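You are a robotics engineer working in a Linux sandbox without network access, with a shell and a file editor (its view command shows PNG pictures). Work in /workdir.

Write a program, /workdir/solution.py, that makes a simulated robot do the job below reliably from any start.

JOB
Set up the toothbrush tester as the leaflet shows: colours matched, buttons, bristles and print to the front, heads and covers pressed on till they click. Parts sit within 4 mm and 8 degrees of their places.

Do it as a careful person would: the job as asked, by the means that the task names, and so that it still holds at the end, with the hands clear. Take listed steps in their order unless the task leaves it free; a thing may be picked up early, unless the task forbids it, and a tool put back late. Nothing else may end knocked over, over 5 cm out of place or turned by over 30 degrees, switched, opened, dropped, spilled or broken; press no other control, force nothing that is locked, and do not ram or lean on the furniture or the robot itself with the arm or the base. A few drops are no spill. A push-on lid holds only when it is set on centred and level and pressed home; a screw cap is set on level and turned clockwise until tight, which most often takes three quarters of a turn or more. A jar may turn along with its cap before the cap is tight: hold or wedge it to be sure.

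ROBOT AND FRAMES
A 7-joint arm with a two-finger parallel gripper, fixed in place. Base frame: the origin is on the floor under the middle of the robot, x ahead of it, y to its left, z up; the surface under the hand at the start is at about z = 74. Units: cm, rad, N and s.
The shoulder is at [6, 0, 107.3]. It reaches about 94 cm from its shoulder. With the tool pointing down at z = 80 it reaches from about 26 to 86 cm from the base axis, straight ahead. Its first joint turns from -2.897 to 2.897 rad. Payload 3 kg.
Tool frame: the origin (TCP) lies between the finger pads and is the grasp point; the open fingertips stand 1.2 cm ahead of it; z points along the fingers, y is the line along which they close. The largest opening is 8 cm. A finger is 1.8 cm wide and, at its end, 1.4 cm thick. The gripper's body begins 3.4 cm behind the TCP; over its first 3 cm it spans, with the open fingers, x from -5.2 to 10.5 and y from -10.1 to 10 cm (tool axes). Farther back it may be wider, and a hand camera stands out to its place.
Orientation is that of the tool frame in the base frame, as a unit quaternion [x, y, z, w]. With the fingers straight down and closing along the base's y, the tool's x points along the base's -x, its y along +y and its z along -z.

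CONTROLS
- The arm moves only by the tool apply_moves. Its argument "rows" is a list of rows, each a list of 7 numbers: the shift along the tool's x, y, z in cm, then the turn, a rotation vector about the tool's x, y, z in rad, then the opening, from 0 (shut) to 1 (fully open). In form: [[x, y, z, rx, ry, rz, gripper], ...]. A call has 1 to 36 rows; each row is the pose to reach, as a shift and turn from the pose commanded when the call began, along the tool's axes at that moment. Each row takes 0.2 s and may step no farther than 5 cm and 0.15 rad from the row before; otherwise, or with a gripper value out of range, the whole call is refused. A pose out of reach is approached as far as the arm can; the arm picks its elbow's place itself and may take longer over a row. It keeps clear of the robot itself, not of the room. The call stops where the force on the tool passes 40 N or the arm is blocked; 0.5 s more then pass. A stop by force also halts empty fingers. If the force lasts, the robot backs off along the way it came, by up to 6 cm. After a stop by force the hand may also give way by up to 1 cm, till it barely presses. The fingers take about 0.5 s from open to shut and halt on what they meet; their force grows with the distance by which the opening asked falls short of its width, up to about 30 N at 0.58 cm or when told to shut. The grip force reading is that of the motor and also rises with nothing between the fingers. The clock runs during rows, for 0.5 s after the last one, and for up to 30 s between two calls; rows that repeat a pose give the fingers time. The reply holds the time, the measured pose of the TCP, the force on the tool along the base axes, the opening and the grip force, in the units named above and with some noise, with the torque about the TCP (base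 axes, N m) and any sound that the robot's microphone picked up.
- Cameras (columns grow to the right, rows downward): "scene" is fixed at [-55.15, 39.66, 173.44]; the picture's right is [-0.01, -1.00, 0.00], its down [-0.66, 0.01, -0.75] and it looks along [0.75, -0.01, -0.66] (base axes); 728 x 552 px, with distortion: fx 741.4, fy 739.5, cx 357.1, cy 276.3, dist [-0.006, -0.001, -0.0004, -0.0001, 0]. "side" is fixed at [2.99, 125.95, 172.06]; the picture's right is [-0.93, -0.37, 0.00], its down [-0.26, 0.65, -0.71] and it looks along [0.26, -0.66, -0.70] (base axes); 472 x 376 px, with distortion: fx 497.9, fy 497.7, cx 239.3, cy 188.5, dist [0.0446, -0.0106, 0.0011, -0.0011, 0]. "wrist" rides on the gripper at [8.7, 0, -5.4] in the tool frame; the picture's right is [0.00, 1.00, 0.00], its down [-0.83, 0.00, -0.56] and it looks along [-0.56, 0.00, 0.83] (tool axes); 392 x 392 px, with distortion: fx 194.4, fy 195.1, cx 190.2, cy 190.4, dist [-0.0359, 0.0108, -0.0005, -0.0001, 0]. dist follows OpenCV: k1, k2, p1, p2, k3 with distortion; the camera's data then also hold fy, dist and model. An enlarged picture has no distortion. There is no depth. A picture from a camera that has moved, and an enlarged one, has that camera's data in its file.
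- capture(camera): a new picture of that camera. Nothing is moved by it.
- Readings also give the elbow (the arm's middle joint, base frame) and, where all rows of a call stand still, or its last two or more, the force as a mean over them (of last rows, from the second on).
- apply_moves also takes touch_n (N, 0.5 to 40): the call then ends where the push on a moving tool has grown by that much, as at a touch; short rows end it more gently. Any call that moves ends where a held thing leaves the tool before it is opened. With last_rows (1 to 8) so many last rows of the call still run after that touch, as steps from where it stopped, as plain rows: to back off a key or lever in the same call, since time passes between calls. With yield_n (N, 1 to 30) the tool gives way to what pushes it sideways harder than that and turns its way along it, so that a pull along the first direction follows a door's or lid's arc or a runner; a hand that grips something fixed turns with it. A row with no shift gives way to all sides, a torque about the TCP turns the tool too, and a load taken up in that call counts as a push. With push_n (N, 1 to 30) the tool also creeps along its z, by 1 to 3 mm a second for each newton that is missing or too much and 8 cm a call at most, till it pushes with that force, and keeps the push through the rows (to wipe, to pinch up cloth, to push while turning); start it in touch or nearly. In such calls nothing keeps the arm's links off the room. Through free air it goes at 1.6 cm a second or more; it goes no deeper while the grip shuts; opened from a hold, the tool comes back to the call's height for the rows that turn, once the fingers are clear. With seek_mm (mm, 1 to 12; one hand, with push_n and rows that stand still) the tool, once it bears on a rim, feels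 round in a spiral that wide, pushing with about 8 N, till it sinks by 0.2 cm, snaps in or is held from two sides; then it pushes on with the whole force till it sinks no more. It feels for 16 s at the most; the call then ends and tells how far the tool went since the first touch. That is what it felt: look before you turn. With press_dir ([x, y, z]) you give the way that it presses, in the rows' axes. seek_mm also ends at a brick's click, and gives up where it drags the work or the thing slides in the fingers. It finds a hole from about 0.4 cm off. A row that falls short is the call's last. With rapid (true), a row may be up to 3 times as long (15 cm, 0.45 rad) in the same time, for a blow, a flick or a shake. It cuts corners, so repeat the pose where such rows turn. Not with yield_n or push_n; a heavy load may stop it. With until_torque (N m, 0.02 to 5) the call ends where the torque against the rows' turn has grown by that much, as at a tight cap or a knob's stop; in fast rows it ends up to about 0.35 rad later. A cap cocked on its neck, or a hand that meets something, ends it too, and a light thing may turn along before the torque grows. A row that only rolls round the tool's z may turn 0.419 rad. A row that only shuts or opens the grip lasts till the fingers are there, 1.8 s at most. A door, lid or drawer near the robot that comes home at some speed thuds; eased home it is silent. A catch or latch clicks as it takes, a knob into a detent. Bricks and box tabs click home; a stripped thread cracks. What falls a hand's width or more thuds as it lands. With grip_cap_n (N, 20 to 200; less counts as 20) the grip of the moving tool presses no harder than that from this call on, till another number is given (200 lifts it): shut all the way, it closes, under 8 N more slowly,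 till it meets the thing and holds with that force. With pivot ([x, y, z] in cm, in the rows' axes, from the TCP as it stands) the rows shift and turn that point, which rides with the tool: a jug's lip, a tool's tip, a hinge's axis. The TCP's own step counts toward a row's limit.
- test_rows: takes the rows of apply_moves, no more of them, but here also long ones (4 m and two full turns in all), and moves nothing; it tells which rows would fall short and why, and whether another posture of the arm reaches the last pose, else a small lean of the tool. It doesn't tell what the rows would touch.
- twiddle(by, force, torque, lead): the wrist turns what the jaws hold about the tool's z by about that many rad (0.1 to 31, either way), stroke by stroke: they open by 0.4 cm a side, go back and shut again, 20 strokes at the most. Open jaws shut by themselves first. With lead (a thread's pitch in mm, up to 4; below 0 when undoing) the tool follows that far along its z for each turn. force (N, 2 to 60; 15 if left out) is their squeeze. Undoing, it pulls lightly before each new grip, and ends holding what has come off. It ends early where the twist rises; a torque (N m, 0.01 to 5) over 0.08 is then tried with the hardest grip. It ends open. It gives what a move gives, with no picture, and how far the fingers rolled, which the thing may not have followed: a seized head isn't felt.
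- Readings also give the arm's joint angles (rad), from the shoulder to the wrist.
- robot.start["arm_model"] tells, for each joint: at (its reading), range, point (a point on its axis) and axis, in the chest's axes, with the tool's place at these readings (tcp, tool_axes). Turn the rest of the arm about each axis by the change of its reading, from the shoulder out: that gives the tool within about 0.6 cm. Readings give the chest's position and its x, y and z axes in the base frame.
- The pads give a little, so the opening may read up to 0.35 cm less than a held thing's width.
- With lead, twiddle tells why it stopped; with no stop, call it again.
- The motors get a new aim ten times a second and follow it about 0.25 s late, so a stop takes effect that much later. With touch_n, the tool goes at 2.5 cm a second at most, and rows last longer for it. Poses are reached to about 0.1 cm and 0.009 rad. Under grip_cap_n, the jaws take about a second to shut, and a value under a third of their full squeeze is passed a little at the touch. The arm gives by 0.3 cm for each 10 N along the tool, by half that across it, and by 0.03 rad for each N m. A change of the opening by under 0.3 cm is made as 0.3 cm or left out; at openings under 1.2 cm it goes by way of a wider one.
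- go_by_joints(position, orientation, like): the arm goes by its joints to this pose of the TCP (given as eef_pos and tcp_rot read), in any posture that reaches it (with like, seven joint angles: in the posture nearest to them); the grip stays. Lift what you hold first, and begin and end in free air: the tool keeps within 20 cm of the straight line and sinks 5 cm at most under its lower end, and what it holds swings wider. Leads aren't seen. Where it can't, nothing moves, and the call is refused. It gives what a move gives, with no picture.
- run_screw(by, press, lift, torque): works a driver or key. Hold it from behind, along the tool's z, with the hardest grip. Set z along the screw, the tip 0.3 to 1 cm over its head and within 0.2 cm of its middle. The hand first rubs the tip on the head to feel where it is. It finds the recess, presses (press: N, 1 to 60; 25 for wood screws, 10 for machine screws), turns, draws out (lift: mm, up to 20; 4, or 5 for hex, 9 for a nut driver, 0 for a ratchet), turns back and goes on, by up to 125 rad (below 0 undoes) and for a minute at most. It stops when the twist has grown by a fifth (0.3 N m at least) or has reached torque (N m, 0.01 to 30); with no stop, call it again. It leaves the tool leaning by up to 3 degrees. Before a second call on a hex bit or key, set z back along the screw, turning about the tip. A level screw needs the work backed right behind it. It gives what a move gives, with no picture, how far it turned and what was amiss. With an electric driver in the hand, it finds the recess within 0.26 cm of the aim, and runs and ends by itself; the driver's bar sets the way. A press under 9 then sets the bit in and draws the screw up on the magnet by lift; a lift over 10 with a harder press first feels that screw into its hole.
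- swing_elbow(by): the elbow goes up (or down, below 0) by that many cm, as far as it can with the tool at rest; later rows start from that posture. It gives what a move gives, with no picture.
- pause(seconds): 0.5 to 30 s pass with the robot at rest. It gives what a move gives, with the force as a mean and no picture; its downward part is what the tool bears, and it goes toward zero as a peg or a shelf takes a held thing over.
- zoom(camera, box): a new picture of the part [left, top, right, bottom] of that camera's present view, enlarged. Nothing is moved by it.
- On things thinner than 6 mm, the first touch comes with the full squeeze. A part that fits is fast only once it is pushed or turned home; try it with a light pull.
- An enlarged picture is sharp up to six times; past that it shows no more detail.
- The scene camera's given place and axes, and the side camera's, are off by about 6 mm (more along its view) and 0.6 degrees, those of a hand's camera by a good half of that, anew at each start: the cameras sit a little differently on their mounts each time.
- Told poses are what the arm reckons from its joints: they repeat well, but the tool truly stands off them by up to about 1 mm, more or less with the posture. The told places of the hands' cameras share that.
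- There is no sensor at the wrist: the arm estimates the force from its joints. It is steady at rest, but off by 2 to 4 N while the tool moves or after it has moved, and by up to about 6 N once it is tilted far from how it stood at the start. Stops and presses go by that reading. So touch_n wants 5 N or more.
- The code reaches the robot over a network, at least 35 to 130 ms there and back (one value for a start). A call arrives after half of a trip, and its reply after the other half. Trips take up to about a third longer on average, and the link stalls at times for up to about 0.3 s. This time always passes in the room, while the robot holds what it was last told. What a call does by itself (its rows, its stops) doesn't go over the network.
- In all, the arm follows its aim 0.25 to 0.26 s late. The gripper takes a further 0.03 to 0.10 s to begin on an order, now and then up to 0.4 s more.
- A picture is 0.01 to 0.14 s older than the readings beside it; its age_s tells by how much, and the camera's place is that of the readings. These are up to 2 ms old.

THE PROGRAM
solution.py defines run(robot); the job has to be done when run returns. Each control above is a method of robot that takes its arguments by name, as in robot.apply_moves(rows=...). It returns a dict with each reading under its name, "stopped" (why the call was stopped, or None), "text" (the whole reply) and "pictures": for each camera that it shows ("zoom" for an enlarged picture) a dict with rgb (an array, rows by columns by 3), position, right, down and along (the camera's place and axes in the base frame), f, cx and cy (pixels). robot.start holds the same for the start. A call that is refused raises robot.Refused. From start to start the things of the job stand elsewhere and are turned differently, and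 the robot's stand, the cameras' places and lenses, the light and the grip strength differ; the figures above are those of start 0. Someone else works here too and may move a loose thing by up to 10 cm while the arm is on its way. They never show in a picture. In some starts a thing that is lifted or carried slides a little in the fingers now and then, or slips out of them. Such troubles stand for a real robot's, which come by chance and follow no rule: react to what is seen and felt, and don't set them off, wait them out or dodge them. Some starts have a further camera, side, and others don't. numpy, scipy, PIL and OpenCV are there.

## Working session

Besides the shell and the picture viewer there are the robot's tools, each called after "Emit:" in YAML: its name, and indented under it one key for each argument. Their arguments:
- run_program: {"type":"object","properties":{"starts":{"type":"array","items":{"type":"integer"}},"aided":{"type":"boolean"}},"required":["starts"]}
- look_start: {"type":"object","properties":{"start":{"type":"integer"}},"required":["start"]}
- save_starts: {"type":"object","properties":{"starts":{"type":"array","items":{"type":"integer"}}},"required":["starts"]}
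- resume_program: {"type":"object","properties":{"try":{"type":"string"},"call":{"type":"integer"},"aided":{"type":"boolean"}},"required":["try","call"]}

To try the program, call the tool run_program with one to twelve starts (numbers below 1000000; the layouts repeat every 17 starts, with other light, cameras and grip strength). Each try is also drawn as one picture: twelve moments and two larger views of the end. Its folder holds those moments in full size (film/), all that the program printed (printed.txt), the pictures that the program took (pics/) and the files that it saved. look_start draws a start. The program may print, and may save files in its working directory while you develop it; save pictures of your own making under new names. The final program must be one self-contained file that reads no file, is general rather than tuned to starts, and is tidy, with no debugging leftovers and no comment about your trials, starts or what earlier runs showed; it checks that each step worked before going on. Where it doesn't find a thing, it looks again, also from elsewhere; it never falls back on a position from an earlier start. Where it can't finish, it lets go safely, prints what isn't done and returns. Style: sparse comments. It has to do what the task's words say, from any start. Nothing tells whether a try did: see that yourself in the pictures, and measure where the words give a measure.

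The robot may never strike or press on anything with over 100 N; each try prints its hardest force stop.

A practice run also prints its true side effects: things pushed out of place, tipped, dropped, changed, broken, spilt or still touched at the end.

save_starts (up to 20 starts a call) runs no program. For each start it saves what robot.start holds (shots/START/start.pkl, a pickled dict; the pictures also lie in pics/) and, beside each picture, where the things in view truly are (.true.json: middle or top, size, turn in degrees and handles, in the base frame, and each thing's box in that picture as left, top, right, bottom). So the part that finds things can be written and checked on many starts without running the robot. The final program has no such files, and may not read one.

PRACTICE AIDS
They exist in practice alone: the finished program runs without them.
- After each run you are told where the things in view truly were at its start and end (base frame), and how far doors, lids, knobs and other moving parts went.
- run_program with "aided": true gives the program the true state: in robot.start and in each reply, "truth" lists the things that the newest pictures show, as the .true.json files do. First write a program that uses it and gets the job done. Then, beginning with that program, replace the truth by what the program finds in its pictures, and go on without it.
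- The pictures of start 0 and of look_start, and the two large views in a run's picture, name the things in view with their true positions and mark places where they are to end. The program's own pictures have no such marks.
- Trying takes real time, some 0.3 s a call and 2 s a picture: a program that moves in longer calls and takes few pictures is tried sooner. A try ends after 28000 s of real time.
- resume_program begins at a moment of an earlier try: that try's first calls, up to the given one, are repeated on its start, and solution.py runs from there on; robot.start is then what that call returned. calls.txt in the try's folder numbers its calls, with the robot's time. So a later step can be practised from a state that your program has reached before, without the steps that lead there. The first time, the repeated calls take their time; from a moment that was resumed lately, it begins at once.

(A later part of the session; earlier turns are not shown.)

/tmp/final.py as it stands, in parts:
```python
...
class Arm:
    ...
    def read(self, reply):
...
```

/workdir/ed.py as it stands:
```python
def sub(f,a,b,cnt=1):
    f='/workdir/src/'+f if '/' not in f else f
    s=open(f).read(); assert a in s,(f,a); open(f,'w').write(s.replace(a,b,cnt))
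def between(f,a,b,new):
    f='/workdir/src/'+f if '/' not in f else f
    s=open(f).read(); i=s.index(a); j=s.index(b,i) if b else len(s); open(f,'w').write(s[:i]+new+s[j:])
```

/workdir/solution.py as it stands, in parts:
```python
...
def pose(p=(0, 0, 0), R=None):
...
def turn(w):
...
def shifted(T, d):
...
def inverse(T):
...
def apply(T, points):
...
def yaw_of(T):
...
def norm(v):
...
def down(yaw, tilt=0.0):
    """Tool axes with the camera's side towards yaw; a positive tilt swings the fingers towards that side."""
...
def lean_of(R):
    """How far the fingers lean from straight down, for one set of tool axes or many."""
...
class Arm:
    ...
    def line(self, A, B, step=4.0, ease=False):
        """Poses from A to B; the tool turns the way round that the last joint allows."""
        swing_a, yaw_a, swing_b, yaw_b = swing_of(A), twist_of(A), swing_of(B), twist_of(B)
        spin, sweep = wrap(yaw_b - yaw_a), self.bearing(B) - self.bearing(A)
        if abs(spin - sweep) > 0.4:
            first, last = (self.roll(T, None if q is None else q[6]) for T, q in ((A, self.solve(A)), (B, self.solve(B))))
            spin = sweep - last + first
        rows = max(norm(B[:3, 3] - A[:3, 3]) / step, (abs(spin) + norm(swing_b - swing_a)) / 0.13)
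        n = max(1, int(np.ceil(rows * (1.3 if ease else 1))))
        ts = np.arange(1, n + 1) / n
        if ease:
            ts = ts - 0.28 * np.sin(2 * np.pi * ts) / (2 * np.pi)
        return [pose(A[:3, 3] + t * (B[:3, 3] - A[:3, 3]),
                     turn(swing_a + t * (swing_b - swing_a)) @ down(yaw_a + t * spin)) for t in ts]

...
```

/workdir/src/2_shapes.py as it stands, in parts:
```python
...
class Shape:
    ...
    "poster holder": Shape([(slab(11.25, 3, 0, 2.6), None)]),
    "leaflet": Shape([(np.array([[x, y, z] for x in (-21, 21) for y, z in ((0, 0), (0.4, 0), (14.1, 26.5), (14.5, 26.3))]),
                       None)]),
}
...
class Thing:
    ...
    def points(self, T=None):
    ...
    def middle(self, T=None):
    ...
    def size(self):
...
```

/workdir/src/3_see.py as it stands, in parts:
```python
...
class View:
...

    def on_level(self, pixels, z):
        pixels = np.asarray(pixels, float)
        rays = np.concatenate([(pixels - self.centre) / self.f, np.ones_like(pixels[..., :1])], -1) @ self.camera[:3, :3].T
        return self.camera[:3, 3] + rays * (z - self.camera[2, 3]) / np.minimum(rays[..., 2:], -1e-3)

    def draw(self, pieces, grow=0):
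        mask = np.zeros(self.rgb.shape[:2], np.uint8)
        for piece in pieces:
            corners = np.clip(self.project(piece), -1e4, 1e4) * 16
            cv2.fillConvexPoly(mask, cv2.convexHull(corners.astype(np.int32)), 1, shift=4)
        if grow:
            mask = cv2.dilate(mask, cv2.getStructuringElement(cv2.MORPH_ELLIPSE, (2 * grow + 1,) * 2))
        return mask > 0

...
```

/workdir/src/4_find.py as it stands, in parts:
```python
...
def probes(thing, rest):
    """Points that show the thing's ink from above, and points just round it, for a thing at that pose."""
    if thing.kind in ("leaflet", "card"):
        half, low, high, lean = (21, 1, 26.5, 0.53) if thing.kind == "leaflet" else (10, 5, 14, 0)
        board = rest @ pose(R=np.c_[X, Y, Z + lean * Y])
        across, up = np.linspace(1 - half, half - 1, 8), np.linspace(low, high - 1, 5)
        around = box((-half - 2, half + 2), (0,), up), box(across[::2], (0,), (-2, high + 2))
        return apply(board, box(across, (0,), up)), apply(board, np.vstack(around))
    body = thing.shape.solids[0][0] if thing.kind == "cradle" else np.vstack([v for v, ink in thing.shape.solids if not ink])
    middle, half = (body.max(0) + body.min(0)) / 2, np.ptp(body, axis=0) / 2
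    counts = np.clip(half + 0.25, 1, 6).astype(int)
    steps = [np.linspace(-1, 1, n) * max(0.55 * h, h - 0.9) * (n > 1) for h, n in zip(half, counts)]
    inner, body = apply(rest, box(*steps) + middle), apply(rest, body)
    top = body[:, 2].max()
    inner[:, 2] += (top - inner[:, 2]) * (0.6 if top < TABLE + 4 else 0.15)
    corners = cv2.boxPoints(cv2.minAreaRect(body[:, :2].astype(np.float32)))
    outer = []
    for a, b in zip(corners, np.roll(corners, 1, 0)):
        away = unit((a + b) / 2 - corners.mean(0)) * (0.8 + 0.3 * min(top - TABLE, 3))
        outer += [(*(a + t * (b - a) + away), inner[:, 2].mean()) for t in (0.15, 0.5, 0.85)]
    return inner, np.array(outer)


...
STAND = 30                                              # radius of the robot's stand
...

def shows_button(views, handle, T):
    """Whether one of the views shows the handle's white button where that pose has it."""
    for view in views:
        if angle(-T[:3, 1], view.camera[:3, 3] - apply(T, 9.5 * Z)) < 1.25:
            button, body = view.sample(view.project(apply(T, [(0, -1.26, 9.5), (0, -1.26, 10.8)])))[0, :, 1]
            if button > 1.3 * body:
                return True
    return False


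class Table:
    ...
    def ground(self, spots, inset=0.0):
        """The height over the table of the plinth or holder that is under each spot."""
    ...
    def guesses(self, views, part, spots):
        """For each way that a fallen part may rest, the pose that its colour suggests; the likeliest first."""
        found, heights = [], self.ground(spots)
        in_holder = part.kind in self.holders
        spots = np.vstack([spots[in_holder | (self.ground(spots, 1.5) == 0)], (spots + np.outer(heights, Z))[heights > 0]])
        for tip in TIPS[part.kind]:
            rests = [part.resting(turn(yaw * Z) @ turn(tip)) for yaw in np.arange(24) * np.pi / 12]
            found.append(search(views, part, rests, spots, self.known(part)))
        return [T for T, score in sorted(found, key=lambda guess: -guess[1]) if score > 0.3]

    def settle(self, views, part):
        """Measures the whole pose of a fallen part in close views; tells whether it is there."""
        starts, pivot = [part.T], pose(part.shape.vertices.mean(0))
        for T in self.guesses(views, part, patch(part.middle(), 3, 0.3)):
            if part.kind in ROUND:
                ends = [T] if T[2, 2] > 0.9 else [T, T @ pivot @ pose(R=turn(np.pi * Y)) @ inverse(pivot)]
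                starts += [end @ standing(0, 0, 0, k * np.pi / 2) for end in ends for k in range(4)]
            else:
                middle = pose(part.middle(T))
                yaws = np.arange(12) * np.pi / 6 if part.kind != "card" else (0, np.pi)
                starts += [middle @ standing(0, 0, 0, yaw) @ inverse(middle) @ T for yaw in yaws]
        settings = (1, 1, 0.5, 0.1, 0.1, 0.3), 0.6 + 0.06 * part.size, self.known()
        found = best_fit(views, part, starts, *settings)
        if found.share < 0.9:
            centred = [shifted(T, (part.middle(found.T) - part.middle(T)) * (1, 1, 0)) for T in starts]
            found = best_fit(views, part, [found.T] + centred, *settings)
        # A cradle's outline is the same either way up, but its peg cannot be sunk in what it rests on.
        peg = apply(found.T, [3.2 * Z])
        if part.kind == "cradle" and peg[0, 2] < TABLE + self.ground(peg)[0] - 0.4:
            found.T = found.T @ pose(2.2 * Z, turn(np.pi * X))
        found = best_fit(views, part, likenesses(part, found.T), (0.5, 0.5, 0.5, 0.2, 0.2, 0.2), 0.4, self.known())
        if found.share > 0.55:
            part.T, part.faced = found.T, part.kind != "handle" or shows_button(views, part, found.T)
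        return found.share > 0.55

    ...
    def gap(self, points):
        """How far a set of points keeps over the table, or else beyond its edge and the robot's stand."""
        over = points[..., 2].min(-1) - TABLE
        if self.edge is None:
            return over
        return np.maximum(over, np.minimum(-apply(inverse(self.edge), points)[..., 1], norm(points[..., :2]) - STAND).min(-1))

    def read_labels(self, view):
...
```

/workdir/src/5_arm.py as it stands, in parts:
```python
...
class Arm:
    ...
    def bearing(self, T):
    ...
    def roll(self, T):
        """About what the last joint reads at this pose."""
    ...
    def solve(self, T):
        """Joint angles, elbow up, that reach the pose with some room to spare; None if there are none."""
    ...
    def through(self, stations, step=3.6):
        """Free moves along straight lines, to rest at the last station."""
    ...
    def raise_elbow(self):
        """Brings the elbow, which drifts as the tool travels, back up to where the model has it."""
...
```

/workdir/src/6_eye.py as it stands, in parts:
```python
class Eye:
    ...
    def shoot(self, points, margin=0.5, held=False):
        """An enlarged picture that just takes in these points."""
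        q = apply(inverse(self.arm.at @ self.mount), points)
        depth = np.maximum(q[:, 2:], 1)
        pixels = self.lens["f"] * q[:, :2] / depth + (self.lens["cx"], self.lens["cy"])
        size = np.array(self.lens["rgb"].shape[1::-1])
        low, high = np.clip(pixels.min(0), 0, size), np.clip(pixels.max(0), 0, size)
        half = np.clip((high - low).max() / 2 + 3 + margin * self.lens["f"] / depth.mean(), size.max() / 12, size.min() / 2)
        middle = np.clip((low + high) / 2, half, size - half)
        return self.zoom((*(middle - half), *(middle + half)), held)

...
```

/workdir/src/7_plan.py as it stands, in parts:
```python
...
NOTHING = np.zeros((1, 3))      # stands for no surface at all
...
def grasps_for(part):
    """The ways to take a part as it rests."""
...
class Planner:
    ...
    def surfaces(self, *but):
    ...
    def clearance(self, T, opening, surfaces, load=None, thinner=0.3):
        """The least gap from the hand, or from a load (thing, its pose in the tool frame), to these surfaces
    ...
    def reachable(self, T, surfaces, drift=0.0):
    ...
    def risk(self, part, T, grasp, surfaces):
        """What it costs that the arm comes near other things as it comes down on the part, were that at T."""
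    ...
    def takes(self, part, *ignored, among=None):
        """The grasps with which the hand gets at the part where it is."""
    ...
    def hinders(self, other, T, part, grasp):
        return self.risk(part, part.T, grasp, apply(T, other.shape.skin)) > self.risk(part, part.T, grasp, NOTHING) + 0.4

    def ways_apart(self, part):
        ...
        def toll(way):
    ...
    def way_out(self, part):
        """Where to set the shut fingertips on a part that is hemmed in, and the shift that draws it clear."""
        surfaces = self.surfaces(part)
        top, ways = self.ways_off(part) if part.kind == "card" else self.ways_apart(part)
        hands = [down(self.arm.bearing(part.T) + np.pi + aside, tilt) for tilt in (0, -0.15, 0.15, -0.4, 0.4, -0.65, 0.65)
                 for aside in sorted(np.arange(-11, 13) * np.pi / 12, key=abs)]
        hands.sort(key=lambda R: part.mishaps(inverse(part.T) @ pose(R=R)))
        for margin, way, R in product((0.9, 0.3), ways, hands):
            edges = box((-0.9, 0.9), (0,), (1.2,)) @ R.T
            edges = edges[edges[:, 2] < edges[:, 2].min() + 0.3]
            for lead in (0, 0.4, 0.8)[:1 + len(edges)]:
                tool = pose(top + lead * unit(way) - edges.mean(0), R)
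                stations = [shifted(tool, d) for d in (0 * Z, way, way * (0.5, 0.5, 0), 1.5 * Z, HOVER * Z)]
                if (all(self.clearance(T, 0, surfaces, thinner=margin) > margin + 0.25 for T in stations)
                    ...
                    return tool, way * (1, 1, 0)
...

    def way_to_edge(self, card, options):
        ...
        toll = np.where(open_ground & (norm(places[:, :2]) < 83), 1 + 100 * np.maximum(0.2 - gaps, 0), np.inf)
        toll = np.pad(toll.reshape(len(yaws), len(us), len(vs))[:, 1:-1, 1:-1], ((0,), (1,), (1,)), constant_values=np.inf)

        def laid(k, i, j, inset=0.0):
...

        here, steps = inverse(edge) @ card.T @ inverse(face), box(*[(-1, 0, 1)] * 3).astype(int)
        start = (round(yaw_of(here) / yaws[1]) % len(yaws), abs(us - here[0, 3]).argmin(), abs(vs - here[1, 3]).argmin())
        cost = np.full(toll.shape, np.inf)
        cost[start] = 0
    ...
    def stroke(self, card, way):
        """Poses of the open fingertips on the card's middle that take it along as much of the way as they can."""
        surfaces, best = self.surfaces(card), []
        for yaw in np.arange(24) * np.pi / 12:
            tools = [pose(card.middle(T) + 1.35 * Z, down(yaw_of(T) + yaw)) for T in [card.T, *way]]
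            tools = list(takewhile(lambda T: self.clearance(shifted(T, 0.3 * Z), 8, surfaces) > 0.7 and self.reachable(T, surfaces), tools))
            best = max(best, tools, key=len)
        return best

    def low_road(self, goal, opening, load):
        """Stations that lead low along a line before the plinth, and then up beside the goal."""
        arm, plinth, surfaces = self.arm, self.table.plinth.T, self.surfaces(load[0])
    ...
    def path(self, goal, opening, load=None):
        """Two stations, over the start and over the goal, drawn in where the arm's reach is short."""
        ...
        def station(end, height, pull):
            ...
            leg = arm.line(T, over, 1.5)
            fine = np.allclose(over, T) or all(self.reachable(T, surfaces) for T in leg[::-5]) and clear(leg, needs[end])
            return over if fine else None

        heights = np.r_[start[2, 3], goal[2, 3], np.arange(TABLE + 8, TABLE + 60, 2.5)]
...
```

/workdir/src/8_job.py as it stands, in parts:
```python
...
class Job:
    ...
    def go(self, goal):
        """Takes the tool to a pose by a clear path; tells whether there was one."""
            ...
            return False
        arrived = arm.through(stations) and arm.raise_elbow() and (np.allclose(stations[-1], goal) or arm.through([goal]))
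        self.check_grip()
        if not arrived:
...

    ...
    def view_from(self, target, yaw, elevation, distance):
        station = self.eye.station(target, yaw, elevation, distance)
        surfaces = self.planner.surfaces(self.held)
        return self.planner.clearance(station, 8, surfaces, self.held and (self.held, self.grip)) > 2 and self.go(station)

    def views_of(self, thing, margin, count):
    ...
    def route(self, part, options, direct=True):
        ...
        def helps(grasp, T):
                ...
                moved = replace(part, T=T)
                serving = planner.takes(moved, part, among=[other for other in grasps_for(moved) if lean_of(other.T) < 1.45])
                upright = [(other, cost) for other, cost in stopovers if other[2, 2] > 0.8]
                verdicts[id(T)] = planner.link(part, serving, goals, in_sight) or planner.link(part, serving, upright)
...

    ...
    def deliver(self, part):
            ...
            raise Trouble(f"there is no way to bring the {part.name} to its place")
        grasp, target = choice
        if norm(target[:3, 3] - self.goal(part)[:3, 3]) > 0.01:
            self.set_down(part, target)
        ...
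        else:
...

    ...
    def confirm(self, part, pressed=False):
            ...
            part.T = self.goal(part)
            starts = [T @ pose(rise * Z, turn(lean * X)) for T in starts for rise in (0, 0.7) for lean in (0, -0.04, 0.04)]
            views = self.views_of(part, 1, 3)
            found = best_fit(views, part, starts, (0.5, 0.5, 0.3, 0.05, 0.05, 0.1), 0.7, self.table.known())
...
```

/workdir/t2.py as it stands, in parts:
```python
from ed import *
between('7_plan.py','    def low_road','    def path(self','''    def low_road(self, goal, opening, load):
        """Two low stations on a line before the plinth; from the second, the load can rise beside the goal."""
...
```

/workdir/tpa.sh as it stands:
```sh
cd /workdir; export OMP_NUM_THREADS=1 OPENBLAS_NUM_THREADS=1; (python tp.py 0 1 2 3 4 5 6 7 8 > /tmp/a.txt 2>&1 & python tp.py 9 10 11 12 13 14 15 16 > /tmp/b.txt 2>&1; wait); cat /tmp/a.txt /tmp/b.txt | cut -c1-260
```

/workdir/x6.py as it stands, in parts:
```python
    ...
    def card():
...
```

```bash
cd /workdir; cp -r src src_old8; grep -n "on_level" *.py src/*.py | grep -v solution.py | cut -c1-80 | head; cat > /tmp/e.py <<'EOF'
import sys; sys.path.insert(0,'/workdir')
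from ed import *
sub('2_shapes.py','''    "leaflet": Shape([(np.array([[x, y, z] for x in (-21, 21) for y, z in ((0, 0), (0.4, 0), (14.1, 26.5), (14.5, 26.3))]),
                       None)]),''','''    "leaflet": Shape([(np.array([[x, y, z] for x in (-21, 21)
                                 for y, z in ((0, 0), (0.4, 0), (14.1, 26.5), (14.5, 26.3))]), None)]),''')
between('3_see.py','    def on_level(','    def draw(','')
sub('4_find.py','''    body = thing.shape.solids[0][0] if thing.kind == "cradle" else np.vstack([v for v, ink in thing.shape.solids if not ink])
''','''    solids = thing.shape.solids[:1] if thing.kind == "cradle" else thing.shape.solids
    body = np.vstack([vertices for vertices, ink in solids if not ink])
''')
sub('4_find.py','''        in_holder = part.kind in self.holders
        spots = np.vstack([spots[in_holder | (self.ground(spots, 1.5) == 0)], (spots + np.outer(heights, Z))[heights > 0]])
''','''        low = (part.kind in self.holders) | (self.ground(spots, 1.5) == 0)
        spots = np.vstack([spots[low], (spots + np.outer(heights, Z))[heights > 0]])
''')
sub('4_find.py','''        return np.maximum(over, np.minimum(-apply(inverse(self.edge), points)[..., 1], norm(points[..., :2]) - STAND).min(-1))
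''','''        beyond = np.minimum(-apply(inverse(self.edge), points)[..., 1], norm(points[..., :2]) - STAND)
        return np.maximum(over, beyond.min(-1))
''')
sub('5_arm.py','''            first, last = (self.roll(T, None if q is None else q[6]) for T, q in ((A, self.solve(A)), (B, self.solve(B))))
''','''            ends = (A, self.solve(A)), (B, self.solve(B))
            first, last = (self.roll(T, None if q is None else q[6]) for T, q in ends)
''')
sub('6_eye.py','''        half = np.clip((high - low).max() / 2 + 3 + margin * self.lens["f"] / depth.mean(), size.max() / 12, size.min() / 2)
''','''        half = (high - low).max() / 2 + 3 + margin * self.lens["f"] / depth.mean()
        half = np.clip(half, size.max() / 12, size.min() / 2)
''')
sub('7_plan.py','''        return self.risk(part, part.T, grasp, apply(T, other.shape.skin)) > self.risk(part, part.T, grasp, NOTHING) + 0.4
''','''        alone = self.risk(part, part.T, grasp, NOTHING)
        return self.risk(part, part.T, grasp, apply(T, other.shape.skin)) > alone + 0.4
''')
sub('7_plan.py','''        hands = [down(self.arm.bearing(part.T) + np.pi + aside, tilt) for tilt in (0, -0.15, 0.15, -0.4, 0.4, -0.65, 0.65)
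                 for aside in sorted(np.arange(-11, 13) * np.pi / 12, key=abs)]
''','''        hands = [down(self.arm.bearing(part.T) + np.pi + aside, tilt)
                 for tilt in (0, -0.15, 0.15, -0.4, 0.4, -0.65, 0.65)
                 for aside in sorted(np.arange(-11, 13) * np.pi / 12, key=abs)]
''')
sub('7_plan.py','''        toll = np.pad(toll.reshape(len(yaws), len(us), len(vs))[:, 1:-1, 1:-1], ((0,), (1,), (1,)), constant_values=np.inf)
''','''        toll = toll.reshape(len(yaws), len(us), len(vs))
        toll[:, [0, -1]] = toll[:, :, [0, -1]] = np.inf
''')
sub('7_plan.py','''        start = (round(yaw_of(here) / yaws[1]) % len(yaws), abs(us - here[0, 3]).argmin(), abs(vs - here[1, 3]).argmin())
''','''        start = round(yaw_of(here) / yaws[1]) % len(yaws), abs(us - here[0, 3]).argmin(), abs(vs - here[1, 3]).argmin()
''')
sub('7_plan.py','''        surfaces, best = self.surfaces(card), []
        for yaw in np.arange(24) * np.pi / 12:
            tools = [pose(card.middle(T) + 1.35 * Z, down(yaw_of(T) + yaw)) for T in [card.T, *way]]
            tools = list(takewhile(lambda T: self.clearance(shifted(T, 0.3 * Z), 8, surfaces) > 0.7 and self.reachable(T, surfaces), tools))
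            best = max(best, tools, key=len)
''','''        surfaces, best = self.surfaces(card), []

        def clear(T):
            return self.clearance(shifted(T, 0.3 * Z), 8, surfaces) > 0.7 and self.reachable(T, surfaces)

        for yaw in np.arange(24) * np.pi / 12:
            tools = [pose(card.middle(T) + 1.35 * Z, down(yaw_of(T) + yaw)) for T in [card.T, *way]]
            best = max(best, list(takewhile(clear, tools)), key=len)
''')
sub('7_plan.py','''            fine = np.allclose(over, T) or all(self.reachable(T, surfaces) for T in leg[::-5]) and clear(leg, needs[end])
            return over if fine else None
''','''            if np.allclose(over, T) or all(self.reachable(T, surfaces) for T in leg[::-5]) and clear(leg, needs[end]):
                return over
            return None
''')
sub('8_job.py','''        arrived = arm.through(stations) and arm.raise_elbow() and (np.allclose(stations[-1], goal) or arm.through([goal]))
''','''        arrived = (arm.through(stations) and arm.raise_elbow()
                   and (np.allclose(stations[-1], goal) or arm.through([goal])))
''')
sub('8_job.py','''        surfaces = self.planner.surfaces(self.held)
        return self.planner.clearance(station, 8, surfaces, self.held and (self.held, self.grip)) > 2 and self.go(station)
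''','''        surfaces, load = self.planner.surfaces(self.held), self.held and (self.held, self.grip)
        return self.planner.clearance(station, 8, surfaces, load) > 2 and self.go(station)
''')
sub('8_job.py','''                serving = planner.takes(moved, part, among=[other for other in grasps_for(moved) if lean_of(other.T) < 1.45])
''','''                steep = [other for other in grasps_for(moved) if lean_of(other.T) < 1.45]
                serving = planner.takes(moved, part, among=steep)
''')
sub('8_job.py','''            starts = [T @ pose(rise * Z, turn(lean * X)) for T in starts for rise in (0, 0.7) for lean in (0, -0.04, 0.04)]
''','''            starts = [T @ pose(rise * Z, turn(lean * X)) for T, rise, lean in product(starts, (0, 0.7), (0, -0.04, 0.04))]
''')
EOF
python /tmp/e.py; awk 'length>120{print FILENAME":"FNR": "length}' src/*.py; for f in src/*.py; do echo "== $f"; head -3 $f | cat -A | cut -c1-60; tail -2 $f | cat -A | cut -c1-60; done
```

```text
col.py:19:    n,lab,st,cen=cv2.connectedComponentsWithStats(m.astype(np.uint8));
col.py:24:    pts=v.on_level(np.argwhere(lab==k)[:,::-1],77)[:,:2]; (cx,cy),(w,h
src/3_see.py:26:    def on_level(self, pixels, z):
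src/8_job.py:556: 122
== src/1_geo.py
"""Sets up the toothbrush tester as its leaflet shows: cradl
$
Lengths are in cm and poses are 4x4 matrices. A thing's orig
    return lathe(*rings)[:, [0, 2, 1]] + z * Z$
$
== src/2_shapes.py
$
# ----------------------------------------------------------
$
            hidden |= (enter < leave) & ~((start > 0) & (end
        return hidden$
== src/3_see.py
$
# ----------------------------------------------------------
$
    fits = [fit(views, thing, T, *settings, **options) for T
    return max(fits, key=lambda found: (thing.points(found.T
== src/4_find.py
$
# ----------------------------------------------------------
$
        self.parts[-1].base, self.parts[-1].seat = self.plin
        return True$
== src/5_arm.py
$
# ----------------------------------------------------------
$
        self.follow([self.aim] * rows, **options)$
$
== src/6_eye.py
$
class Eye:$
    """The wrist camera."""$
        return np.median(abs(result.fun[result.fun != 0]))$
$
== src/7_plan.py
$
# ----------------------------------------------------------
$
                return first, second$
        return None$
== src/8_job.py
$
$
# ----------------------------------------------------------
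def run(robot):$
    Job(robot).work()$
```

```bash
cd /workdir; cat > /tmp/e.py <<'EOF'
import sys,glob; sys.path.insert(0,'/workdir')
from ed import *
sub('8_job.py','''            starts = [T @ pose(rise * Z, turn(lean * X)) for T, rise, lean in product(starts, (0, 0.7), (0, -0.04, 0.04))]
''','''            starts = [T @ pose(rise * Z, turn(lean * X))
                      for T in starts for rise in (0, 0.7) for lean in (0, -0.04, 0.04)]
''')
for i,f in enumerate(sorted(glob.glob('/workdir/src/*.py'))):
    s=open(f).read().strip('\n')+'\n'
    open(f,'w').write(('\n\n' if i else '')+s)
EOF
python /tmp/e.py; cat src/*.py > /tmp/final.py; awk 'length>120{print FILENAME":"FNR": "length}' /tmp/final.py; python - <<'EOF'
import ast,re,collections
s=open('/tmp/final.py').read(); t=ast.parse(s)
names=collections.Counter(re.findall(r'[A-Za-z_]\w*',s))
for n in ast.walk(t):
    if isinstance(n,(ast.FunctionDef,ast.ClassDef)) and names[n.name]<2: print('unused',n.name)
    if isinstance(n,ast.Name) and isinstance(n.ctx,ast.Store) and names[n.id]<2: print('once',n.id)
    if isinstance(n,(ast.Import,ast.ImportFrom)):
        for a in n.names:
            if names[(a.asname or a.name).split('.')[0]]<2: print('imp',a.name)
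# unused locals
for f in ast.walk(t):
    if isinstance(f,ast.FunctionDef):
        st={n.id for n in ast.walk(f) if isinstance(n,ast.Name) and isinstance(n.ctx,ast.Store)}|{a.arg for a in f.args.args}
        ld={n.id for n in ast.walk(f) if isinstance(n,ast.Name) and isinstance(n.ctx,ast.Load)}
        u=st-ld-{'_','self'}
        if u: print(f.name,u)
print(len(s.splitlines()), s.count('\n\n\n\n'))
EOF
grep -n "#" /tmp/final.py | grep -v "# ---" | cut -c1-150; sh tpa.sh 2>&1 | tail -20 | cut -c1-160
```

```text
shows_button {'handle'}
deliver {'grasp'}
1964 0
128:    solids: list            # convex pieces as (vertices, ink); ink None is the thing's own colour
129:    marks: tuple = ()       # flat marks as (vertices, ink, outward normal)
197:    base: "Thing" = None    # what it belongs on
198:    seat: tuple = None      # its place there
201:    fallen: bool = False    # it may lie any way up
202:    faced: bool = True      # it is known which side is its front
203:    lost: np.ndarray = None     # its pose when it slipped out of the hand
204:    refuted: tuple = ()     # places where a close look did not find it
205:    shunned: tuple = ()     # grasps that came to nothing
306:    # A board that is seen edge-on shows its place only by its two ends, so these count for more.
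384:    met: int        # points of the outline that lie on an edge in the pictures
452:# Bounds of brightness, log(red / green) and log(blue / green), all relative to the table.
545:STORED = {"handle": 0.6, "head": 1.2, "card": 0.4}      # height of a part's foot in its holder
546:STAND = 30                                              # radius of the robot's stand
548:TIPS = {                                                # turns from upright in which a fallen part may rest
585:        self.edge = None        # a pose on the table's front edge, with y inwards
651:        # A cradle's outline is the same either way up, but its peg cannot be sunk in what it rests on.
763:# Places from the wrist's centre, along the sixth axis and towards the elbow, and the arm's radius there.
980:LOW = 4.7                       # a load is carried at least this high over the table
981:NOTHING = np.zeros((1, 3))      # stands for no surface at all
987:    T: np.ndarray       # the tool's pose in the thing's frame
990:    play: float = 1.8   # how much wider the fingers stand as they come down
991:    skew: float = 0.0   # how far the hand must lean across the thing to reach it
1029:# Where a lying part is taken: heights along its axis, and how far above that axis.
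1353:ENTRY = {"cradle": 0.7, "handle": 1.0, "head": 1.8, "cover": 1.8, "card": 1.8}     # how deep a part goes on
1355:PLAY = {    # how far a thing that takes a part may be from where it was last seen
1370:        self.held = self.grip = None        # the part in the hand, and its pose in the tool frame
1371:        self.attempts = 0                   # to mount it with this grip
1793:        # A light part would bounce far from a height, so it stays low for as long as it can.
0 22s scar[9,0.00] DOWN[  9. -18.] RE[9,0.97] | the tester is set up
1 28s scar[9,0.00] DOWN[-24. -18.] RE[9,0.97] | the tester is set up
2 21s wcra gap2.6 scar[9,0.00] DOWN[-24.   9.] RE[9,0.97] | the tester is set up
3 26s wcra gap2.6 scar[9,0.00] DOWN[-33. -18.] RE[9,0.97] | the tester is set up
4 15s scar[9,0.97] gap2.6 | the tester is set up
5 24s scar[9,0.00] gap3.9 DOWN[-18. -18.] RE[9,0.97] | the tester is set up
6 24s tcov gap4.0 scar[9,0.00] DOWN[-24. -18.] RE[9,0.97] | the tester is set up
7 26s scar[9,0.00] DOWN[-24. -18.] RE[9,0.97] | the tester is set up
8 46s DOWN[-24. -18.] DOWN[-39. -18.] DOWN[ -9. -18.] wcra t0.55 gap3.2 DOWN[  6. -18.] scar[9,0.97] | the tester is set up
9 23s tcov gap3.3 scar[9,0.00] DOWN[ 39. -18.] RE[9,0.97] | the tester is set up
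10 18s FEWVIEWS tcov gap3.6 scar[9,0.97] | the tester is set up
11 32s bcov t0.50 gap2.9 scar[9,0.00] DOWN[-27. -12.] RE[9,0.97] | the tester is set up
12 24s bcovn t0.50 gap2.0 scar[9,0.00] DOWN[-39. -18.] RE[9,0.97] | the tester is set up
13 25s scar[9,0.00!]s DOWN[-30. -18.] RE[9,0.97] | the tester is set up
14 24s phea gap4.0 scar[9,0.00] DOWN[-39.  -9.] RE[9,0.97] | the tester is set up
15 25s wcra gap2.9 tcov gap3.9 DRAGpink cover scar[9,0.00] DOWN[-18. -18.] RE[9,0.97] | the tester is set up
16 39s DOWN[-33. -18.] scar[-9,0.00!] DOWN[-24. -18.] RE[-9,0.97] | the tester is set up
```

```bash
cd /workdir; cat > /tmp/e.py <<'EOF'
import sys,glob; sys.path.insert(0,'/workdir')
from ed import *
sub('4_find.py','def shows_button(views, handle, T):\n    """Whether one of the views shows the handle\'s white button where that pose has it."""','def shows_button(views, T):\n    """Whether one of the views shows a handle\'s white button where that pose has it."""')
sub('4_find.py','shows_button(views, part, found.T)','shows_button(views, found.T)')
sub('8_job.py','        grasp, target = choice\n','        target = choice[1]\n')
sub('2_shapes.py','''    base: "Thing" = None    # what it belongs on
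    seat: tuple = None      # its place there
''','''    base: "Thing" = None        # what it belongs on
    seat: tuple = None          # its place there
''')
sub('2_shapes.py','''    fallen: bool = False    # it may lie any way up
    faced: bool = True      # it is known which side is its front
''','''    fallen: bool = False        # it may lie any way up
    faced: bool = True          # it is known which side is its front
''')
sub('2_shapes.py','''    refuted: tuple = ()     # places where a close look did not find it
    shunned: tuple = ()     # grasps that came to nothing
''','''    refuted: tuple = ()         # places where a close look did not find it
    shunned: tuple = ()         # grasps that came to nothing
''')
EOF
python /tmp/e.py; grep -n shows_button src/*.py *.py | grep -v solution.py; sh mk.sh; cat lg.sh; ls -d runs tries 2>/dev/null; ls | head -100 | tr '\n' ' '
```

```text
src/4_find.py:117:def shows_button(views, T):
src/4_find.py:210:            part.T, part.faced = found.T, part.kind != "handle" or shows_button(views, found.T)
# short log of a run
for d in runs/$1*; do echo "== $d"; grep -v "^  sight.*True\|^  held True\|^  short\|^  grasp\|^  stock  \|TOUCH\|snap$\|^  push True\|^MOUNT \|^TAKE\|^  CONFIRMED\|^  calibrate\|^  limbs gap [1-9][0-9]\|^  limbs gap [4-9]\|examined err.*tilt 0\.[0-9].0 \|^REGRIP\|^MOUNT_CARD\|^SET_DOWN card\|is set up" $d/out.txt | cut -c1-${2:-170} | head -${3:-25}; done
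runs
NOTES.md cal0.py cal1.py cal2.py col.py dev.py ed.py exp.py expc.py layouts.pkl ld.py lg.sh lib0.py m0.npy meas.py meas2.py mk.sh mont.py pics ref.py rs.py runs sf.py shots showlog.py solution.py src src_old1 src_old2 src_old3 src_old4 src_old5 src_old6 src_old7 src_old8 start0 t.py t2.py tc.py th.py th2.py tk.py tm.py tp.py tpa.sh ts.py v x1.py x2.py x3.py x4.py x5.py x6.py x7.py xd.py xd1.py xd2.py xd3.py 
```

Emit:
run_program:
  starts: [310,311,312,313,314,315,316,317]
  aided: true

```text
start 310: the program ran to its end; ended at 674 s after 408 calls; force stops 0; side effects: none; picture: runs/031_start310/film.png
truly, at the start (base frame, cm): brush cradle middle [3.2, 56.3, 75.6], turned -7.0 degrees; teal toothbrush handle middle [12.3, 60.8, 82.0], turned -55.0 degrees; brush cradle middle [30.3, 30.6, 75.6], turned -149.0 degrees; pink toothbrush handle middle [15.9, 55.7, 82.0], turned -55.0 degrees; brush cradle middle [0.5, 76.6, 75.6], turned 164.0 degrees; black toothbrush handle middle [8.8, 65.9, 82.0], turned -55.0 degrees; back card middle [68.6, 27.5, 81.4], turned -52.0 degrees; teal brush head middle [57.1, 18.1, 78.7], turned -37.0 degrees; teal head cover middle [32.3, 19.3, 75.0], turned -42.0 degrees; pink brush head middle [48.3, 24.7, 78.7], turned -37.0 degrees; pink head cover middle [48.1, 14.4, 75.0], turned -139.0 degrees; black brush head middle [52.7, 21.4, 78.7], turned -37.0 degrees; black head cover middle [36.7, 16.6, 75.0], turned -13.0 degrees; head holder middle [52.8, 21.5, 75.3], turned -37.0 degrees; poster holder middle [68.6, 27.5, 75.3], turned -52.0 degrees; tester plinth middle [36.4, 43.5, 75.5], turned -45.0 degrees
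truly, at the end (base frame, cm): brush cradle middle [41.1, 37.2, 77.9], turned -45.0 degrees; teal toothbrush handle middle [30.1, 48.2, 85.9], turned -45.0 degrees; brush cradle middle [30.1, 48.2, 77.9], turned 135.0 degrees; pink toothbrush handle middle [35.6, 42.7, 85.9], turned -45.0 degrees; brush cradle middle [35.6, 42.7, 77.9], turned 135.0 degrees; black toothbrush handle middle [41.1, 37.2, 85.9], turned -45.0 degrees; back card middle [39.5, 46.6, 82.2], turned -45.0 degrees; teal brush head middle [30.0, 48.1, 95.0], turned -45.0 degrees; teal head cover middle [29.9, 48.0, 97.6], turned 135.0 degrees; pink brush head middle [35.5, 42.6, 95.0], turned -45.0 degrees; pink head cover middle [35.3, 42.5, 97.6], turned -135.0 degrees; black brush head middle [41.0, 37.2, 95.0], turned -45.0 degrees; black head cover middle [40.9, 37.0, 97.6], turned 46.0 degrees; tester plinth middle [36.4, 43.5, 75.5], turned -45.0 degrees; leaflet middle [66.3, 58.5, 87.3], turned -33.0 degrees; head holder middle [52.8, 21.5, 75.3], turned -37.0 degrees

start 311: the program ran to its end; ended at 732 s after 409 calls; force stops 0; side effects: none; picture: runs/031_start311/film.png
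truly, at the start (base frame, cm): brush cradle middle [28.6, 43.5, 75.6], turned 115.0 degrees; teal toothbrush handle middle [29.3, 68.3, 82.0], turned -58.0 degrees; brush cradle middle [54.3, 62.2, 75.6], turned 39.0 degrees; pink toothbrush handle middle [32.6, 63.0, 82.0], turned -58.0 degrees; brush cradle middle [23.2, 53.9, 75.6], turned 82.0 degrees; black toothbrush handle middle [26.0, 73.5, 82.0], turned -58.0 degrees; back card middle [77.6, 29.0, 81.4], turned -56.0 degrees; teal brush head middle [64.4, 19.2, 78.7], turned -58.0 degrees; teal head cover middle [49.8, 30.0, 75.0], turned -26.0 degrees; pink brush head middle [58.6, 28.6, 78.7], turned -58.0 degrees; pink head cover middle [59.7, 15.2, 75.0], turned -20.0 degrees; black brush head middle [61.5, 23.9, 78.7], turned -58.0 degrees; black head cover middle [49.0, 24.8, 75.0], turned -49.0 degrees; head holder middle [61.6, 24.0, 75.3], turned -58.0 degrees; poster holder middle [77.6, 29.0, 75.3], turned -56.0 degrees
truly, at the end (base frame, cm): brush cradle middle [46.2, 46.2, 77.9], turned 135.0 degrees; teal toothbrush handle middle [40.7, 51.7, 85.9], turned -45.0 degrees; brush cradle middle [40.7, 51.7, 77.9], turned 135.0 degrees; pink toothbrush handle middle [46.2, 46.2, 85.9], turned -45.0 degrees; brush cradle middle [51.7, 40.7, 77.9], turned 135.0 degrees; black toothbrush handle middle [51.7, 40.7, 85.9], turned -45.0 degrees; back card middle [50.5, 50.4, 82.2], turned -45.0 degrees; teal brush head middle [40.7, 51.6, 95.0], turned -45.0 degrees; teal head cover middle [40.5, 51.5, 97.7], turned -45.0 degrees; pink brush head middle [46.1, 46.1, 95.0], turned -45.0 degrees; pink head cover middle [46.0, 46.0, 97.6], turned 44.0 degrees; black brush head middle [51.7,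 40.6, 95.0], turned -45.0 degrees; black head cover middle [51.5, 40.5, 97.6], turned 45.0 degrees; tester plinth middle [47.0, 47.0, 75.5], turned -45.0 degrees; leaflet middle [74.1, 66.3, 87.3], turned -54.0 degrees; handle holder middle [29.3, 68.3, 75.7], turned -58.0 degrees

start 312: the program ran to its end; ended at 665 s after 398 calls; force stops 0; side effects: none; picture: runs/031_start312/film.png
truly, at the start (base frame, cm): brush cradle middle [7.4, 61.0, 75.6], turned -22.0 degrees; teal toothbrush handle middle [23.4, 74.4, 82.0], turned -49.0 degrees; brush cradle middle [17.9, 44.2, 75.6], turned 169.0 degrees; pink toothbrush handle middle [27.5, 69.8, 82.0], turned -49.0 degrees; brush cradle middle [34.6, 30.2, 75.6], turned 159.0 degrees; black toothbrush handle middle [19.3, 79.1, 82.0], turned -49.0 degrees; back card middle [67.2, 30.1, 81.4], turned -39.0 degrees; teal brush head middle [62.2, 21.7, 78.7], turned -19.0 degrees; teal head cover middle [46.3, 31.1, 75.0], turned -75.0 degrees; pink brush head middle [51.8, 25.2, 78.7], turned -19.0 degrees; pink head cover middle [49.4, 17.3, 75.0], turned -140.0 degrees; black brush head middle [57.0, 23.4, 78.7], turned -19.0 degrees; black head cover middle [35.8, 23.4, 75.0], turned -20.0 degrees; tester plinth middle [39.9, 47.0, 75.5], turned -45.0 degrees; handle holder middle [23.4, 74.4, 75.7], turned -49.0 degrees
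truly, at the end (base frame, cm): brush cradle middle [44.6, 40.7, 77.9], turned -45.0 degrees; teal toothbrush handle middle [33.6, 51.8, 85.9], turned -45.0 degrees; brush cradle middle [39.1, 46.2, 77.9], turned 135.0 degrees; pink toothbrush handle middle [39.1, 46.3, 85.9], turned -45.0 degrees; brush cradle middle [33.6, 51.8, 77.9], turned 135.0 degrees; black toothbrush handle middle [44.7, 40.7, 85.9], turned -45.0 degrees; back card middle [43.0, 50.1, 82.2], turned -45.0 degrees; teal brush head middle [33.5, 51.7, 95.0], turned -45.0 degrees; teal head cover middle [33.4, 51.6, 97.6], turned -136.0 degrees; pink brush head middle [39.0, 46.2, 95.0], turned -45.0 degrees; pink head cover middle [38.9, 46.0, 97.6], turned -135.0 degrees; black brush head middle [44.6, 40.6, 95.0], turned -45.0 degrees; black head cover middle [44.5, 40.5, 97.6], turned 45.0 degrees; tester plinth middle [39.9, 47.0, 75.5], turned -45.0 degrees; leaflet middle [55.6, 75.5, 87.3], turned -37.0 degrees; handle holder middle [23.4, 74.4, 75.7], turned -49.0 degrees

start 313: the program ran to its end; ended at 675 s after 401 calls; force stops 0; side effects: none; picture: runs/031_start313/film.png
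truly, at the start (base frame, cm): brush cradle middle [20.8, 55.2, 75.6], turned -33.0 degrees; teal toothbrush handle middle [27.6, 74.1, 82.0], turned -48.0 degrees; brush cradle middle [42.8, 61.6, 75.6], turned -116.0 degrees; pink toothbrush handle middle [31.7, 69.5, 82.0], turned -48.0 degrees; brush cradle middle [26.4, 35.1, 75.6], turned -98.0 degrees; black toothbrush handle middle [23.5, 78.7, 82.0], turned -48.0 degrees; back card middle [69.7, 32.0, 81.4], turned -26.0 degrees; teal brush head middle [59.4, 23.3, 78.7], turned -49.0 degrees; teal head cover middle [42.0, 19.6, 75.0], turned -16.0 degrees; pink brush head middle [52.2, 31.6, 78.7], turned -49.0 degrees; pink head cover middle [66.4, 18.5, 75.0], turned -57.0 degrees; black brush head middle [55.8, 27.5, 78.7], turned -49.0 degrees; black head cover middle [45.4, 27.1, 75.0], turned -65.0 degrees; head holder middle [55.9, 27.6, 75.3], turned -49.0 degrees; tester plinth middle [39.9, 47.0, 75.5], turned -45.0 degrees; poster holder middle [69.7, 32.0, 75.3], turned -26.0 degrees
truly, at the end (base frame, cm): brush cradle middle [39.1, 46.2, 77.9], turned -45.0 degrees; teal toothbrush handle middle [33.6, 51.8, 85.9], turned -45.0 degrees; brush cradle middle [33.6, 51.7, 77.9], turned -45.0 degrees; pink toothbrush handle middle [39.0, 46.2, 85.9], turned -44.0 degrees; brush cradle middle [44.7, 40.7, 77.9], turned -45.0 degrees; black toothbrush handle middle [44.6, 40.7, 85.9], turned -44.0 degrees; back card middle [43.0, 50.1, 82.2], turned -45.0 degrees; teal brush head middle [33.5, 51.7, 95.0], turned -45.0 degrees; teal head cover middle [33.4, 51.6, 97.6], turned 45.0 degrees; pink brush head middle [39.0, 46.1, 95.0], turned -45.0 degrees; pink head cover middle [38.8,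 46.0, 97.6], turned -45.0 degrees; black brush head middle [44.6, 40.6, 95.0], turned -44.0 degrees; black head cover middle [44.4, 40.4, 97.6], turned -134.0 degrees; tester plinth middle [39.9, 47.0, 75.5], turned -45.0 degrees; leaflet middle [58.0, 74.7, 87.3], turned -32.0 degrees; handle holder middle [27.6, 74.1, 75.7], turned -48.0 degrees

start 314: the program ran to its end; ended at 899 s after 500 calls; force stops 0; side effects: none; picture: runs/031_start314/film.png
truly, at the start (base frame, cm): brush cradle middle [28.8, 40.4, 75.6], turned -111.0 degrees; teal toothbrush handle middle [22.8, 66.7, 82.0], turned -24.0 degrees; brush cradle middle [7.1, 66.7, 75.6], turned 52.0 degrees; pink toothbrush handle middle [28.5, 64.2, 82.0], turned -24.0 degrees; brush cradle middle [33.2, 84.0, 75.6], turned -123.0 degrees; black toothbrush handle middle [17.1, 69.2, 82.0], turned -24.0 degrees; back card middle [67.2, 30.0, 81.4], turned -63.0 degrees; teal brush head middle [57.4, 22.9, 78.7], turned -37.0 degrees; teal head cover middle [40.5, 19.5, 75.0], turned -27.0 degrees; pink brush head middle [48.7, 29.5, 78.7], turned -37.0 degrees; pink head cover middle [46.5, 12.7, 75.0], turned -163.0 degrees; black brush head middle [53.1, 26.2, 78.7], turned -37.0 degrees; black head cover middle [43.9, 24.7, 75.0], turned -67.0 degrees; tester plinth middle [39.9, 47.0, 75.5], turned -45.0 degrees; handle holder middle [22.8, 66.7, 75.7], turned -24.0 degrees; head holder middle [53.1, 26.3, 75.3], turned -37.0 degrees
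truly, at the end (base frame, cm): brush cradle middle [33.6, 51.7, 77.9], turned -45.0 degrees; teal toothbrush handle middle [33.6, 51.8, 85.9], turned -45.0 degrees; brush cradle middle [44.6, 40.7, 77.9], turned -45.0 degrees; pink toothbrush handle middle [39.1, 46.2, 85.9], turned -45.0 degrees; brush cradle middle [39.1, 46.2, 77.9], turned -45.0 degrees; black toothbrush handle middle [44.6, 40.7, 85.9], turned -45.0 degrees; back card middle [43.4, 50.4, 82.2], turned -45.0 degrees; teal brush head middle [33.5, 51.7, 95.0], turned -45.0 degrees; teal head cover middle [33.4, 51.6, 97.6], turned 46.0 degrees; pink brush head middle [39.0, 46.1, 95.0], turned -44.0 degrees; pink head cover middle [38.9, 46.0, 97.6], turned -134.0 degrees; black brush head middle [44.5, 40.6, 95.0], turned -45.0 degrees; black head cover middle [44.4, 40.4, 97.6], turned -45.0 degrees; tester plinth middle [39.9, 47.0, 75.5], turned -45.0 degrees; leaflet middle [60.5, 70.5, 87.3], turned -41.0 degrees; handle holder middle [22.8, 66.7, 75.7], turned -24.0 degrees

start 315: the program ran to its end; ended at 720 s after 416 calls; force stops 0; side effects: none; picture: runs/031_start315/film.png
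truly, at the start (base frame, cm): brush cradle middle [58.2, 2.1, 75.6], turned -127.0 degrees; teal toothbrush handle middle [52.7, -15.4, 82.0], turned -119.0 degrees; brush cradle middle [36.6, -14.7, 75.6], turned 108.0 degrees; pink toothbrush handle middle [49.7, -20.9, 82.0], turned -119.0 degrees; brush cradle middle [64.8, -29.3, 75.6], turned 52.0 degrees; black toothbrush handle middle [55.7, -10.0, 82.0], turned -119.0 degrees; back card middle [31.5, -63.3, 81.4], turned -137.0 degrees; teal brush head middle [15.5, -61.4, 78.7], turned -126.0 degrees; teal head cover middle [18.0, -36.9, 75.0], turned -104.0 degrees; pink brush head middle [22.0, -52.5, 78.7], turned -126.0 degrees; pink head cover middle [15.4, -47.5, 75.0], turned 25.0 degrees; black brush head middle [18.8, -57.0, 78.7], turned -126.0 degrees; black head cover middle [18.6, -28.4, 75.0], turned -13.0 degrees; head holder middle [18.8, -57.1, 75.3], turned -126.0 degrees; poster holder middle [31.5, -63.3, 75.3], turned -137.0 degrees; tester plinth middle [36.4, -36.4, 75.5], turned -135.0 degrees
truly, at the end (base frame, cm): brush cradle middle [30.0, -41.1, 77.9], turned 45.0 degrees; teal toothbrush handle middle [41.2, -30.1, 85.9], turned -135.0 degrees; brush cradle middle [35.6, -35.6, 77.9], turned 45.0 degrees; pink toothbrush handle middle [35.6, -35.6, 85.9], turned -135.0 degrees; brush cradle middle [41.1, -30.1, 77.9], turned 45.0 degrees; black toothbrush handle middle [30.0, -41.1, 85.9], turned -135.0 degrees; back card middle [39.8, -39.9, 82.2], turned -135.0 degrees; teal brush head middle [41.1, -30.0, 95.0], turned -135.0 degrees; teal head cover middle [40.9, -29.9, 97.6], turned -135.0 degrees; pink brush head middle [35.5, -35.5, 95.0], turned -136.0 degrees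; pink head cover middle [35.4, -35.4, 97.6], turned -46.0 degrees; black brush head middle [29.9, -41.0, 95.0], turned -135.0 degrees; black head cover middle [29.8, -40.9, 97.6], turned 45.0 degrees; tester plinth middle [36.4, -36.4, 75.5], turned -135.0 degrees; leaflet middle [65.4, -55.5, 87.3], turned -142.0 degrees; poster holder middle [31.5, -63.3, 75.3], turned -137.0 degrees

start 316: the program ran to its end; ended at 663 s after 394 calls; force stops 0; side effects: none; picture: runs/031_start316/film.png
truly, at the start (base frame, cm): brush cradle middle [11.2, 62.0, 75.6], turned -68.0 degrees; teal toothbrush handle middle [17.5, 72.3, 82.0], turned -39.0 degrees; brush cradle middle [-3.7, 70.5, 75.6], turned 47.0 degrees; pink toothbrush handle middle [22.3, 68.4, 82.0], turned -39.0 degrees; brush cradle middle [20.1, 47.1, 75.6], turned 154.0 degrees; black toothbrush handle middle [12.6, 76.2, 82.0], turned -39.0 degrees; back card middle [61.7, 38.8, 81.4], turned -45.0 degrees; teal brush head middle [57.2, 27.9, 78.7], turned -42.0 degrees; teal head cover middle [43.0, 31.5, 75.0], turned -55.0 degrees; pink brush head middle [49.0, 35.2, 78.7], turned -42.0 degrees; pink head cover middle [51.3, 18.6, 75.0], turned -13.0 degrees; black brush head middle [53.1, 31.5, 78.7], turned -42.0 degrees; black head cover middle [38.3, 28.4, 75.0], turned 107.0 degrees; tester plinth middle [36.4, 50.6, 75.5], turned -45.0 degrees; head holder middle [53.2, 31.6, 75.3], turned -42.0 degrees; poster holder middle [61.7, 38.8, 75.3], turned -45.0 degrees
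truly, at the end (base frame, cm): brush cradle middle [35.6, 49.8, 77.9], turned -45.0 degrees; teal toothbrush handle middle [30.1, 55.3, 85.9], turned -45.0 degrees; brush cradle middle [41.1, 44.3, 77.9], turned -45.0 degrees; pink toothbrush handle middle [35.5, 49.8, 85.9], turned -45.0 degrees; brush cradle middle [30.1, 55.3, 77.9], turned 135.0 degrees; black toothbrush handle middle [41.1, 44.3, 85.9], turned -45.0 degrees; back card middle [39.9, 54.0, 82.2], turned -45.0 degrees; teal brush head middle [30.0, 55.2, 95.0], turned -45.0 degrees; teal head cover middle [29.8, 55.1, 97.6], turned 135.0 degrees; pink brush head middle [35.4, 49.7, 95.0], turned -45.0 degrees; pink head cover middle [35.3, 49.6, 97.6], turned 45.0 degrees; black brush head middle [41.0, 44.2, 95.0], turned -44.0 degrees; black head cover middle [40.9, 44.1, 97.6], turned 46.0 degrees; tester plinth middle [36.4, 50.6, 75.5], turned -45.0 degrees; leaflet middle [53.1, 81.0, 87.3], turned -42.0 degrees; poster holder middle [61.7, 38.7, 75.3], turned -45.0 degrees

start 317: the program ran to its end; ended at 983 s after 532 calls; force stops 0; side effects: none; picture: runs/031_start317/film.png
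truly, at the start (base frame, cm): brush cradle middle [4.9, 63.4, 75.6], turned -144.0 degrees; teal toothbrush handle middle [28.7, 66.2, 82.0], turned -15.0 degrees; brush cradle middle [35.8, 25.1, 75.6], turned 39.0 degrees; pink toothbrush handle middle [34.7, 64.6, 82.0], turned -15.0 degrees; brush cradle middle [16.1, 58.6, 75.6], turned 137.0 degrees; black toothbrush handle middle [22.7, 67.7, 82.0], turned -15.0 degrees; back card middle [70.7, 28.4, 81.4], turned -41.0 degrees; teal brush head middle [64.4, 14.6, 78.7], turned -53.0 degrees; teal head cover middle [51.3, 12.9, 75.0], turned -109.0 degrees; pink brush head middle [57.7, 23.4, 78.7], turned -53.0 degrees; pink head cover middle [54.9, 6.9, 75.0], turned -59.0 degrees; black brush head middle [61.1, 19.0, 78.7], turned -53.0 degrees; black head cover middle [50.8, 26.8, 75.0], turned -77.0 degrees; head holder middle [61.2, 19.1, 75.3], turned -53.0 degrees; tester plinth middle [39.9, 40.0, 75.5], turned -45.0 degrees; poster holder middle [70.7, 28.4, 75.3], turned -41.0 degrees
truly, at the end (base frame, cm): brush cradle middle [44.7, 33.6, 77.9], turned 135.0 degrees; teal toothbrush handle middle [33.6, 44.7, 85.9], turned -45.0 degrees; brush cradle middle [33.6, 44.7, 77.9], turned 135.0 degrees; pink toothbrush handle middle [39.1, 39.2, 85.9], turned -45.0 degrees; brush cradle middle [39.1, 39.1, 77.9], turned 135.0 degrees; black toothbrush handle middle [44.7, 33.6, 85.9], turned -45.0 degrees; back card middle [43.4, 43.4, 82.2], turned -45.0 degrees; teal brush head middle [33.5, 44.6, 95.0], turned -45.0 degrees; teal head cover middle [33.4, 44.5, 97.6], turned -45.0 degrees; pink brush head middle [39.0, 39.1, 95.0], turned -45.0 degrees; pink head cover middle [38.9, 39.0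, 97.6], turned -134.0 degrees; black brush head middle [44.6, 33.5, 95.0], turned -45.0 degrees; black head cover middle [44.5, 33.4, 97.6], turned -135.0 degrees; tester plinth middle [39.9, 40.0, 75.5], turned -45.0 degrees; leaflet middle [63.5, 64.2, 87.3], turned -33.0 degrees; handle holder middle [28.7, 66.2, 75.7], turned -15.0 degrees
```

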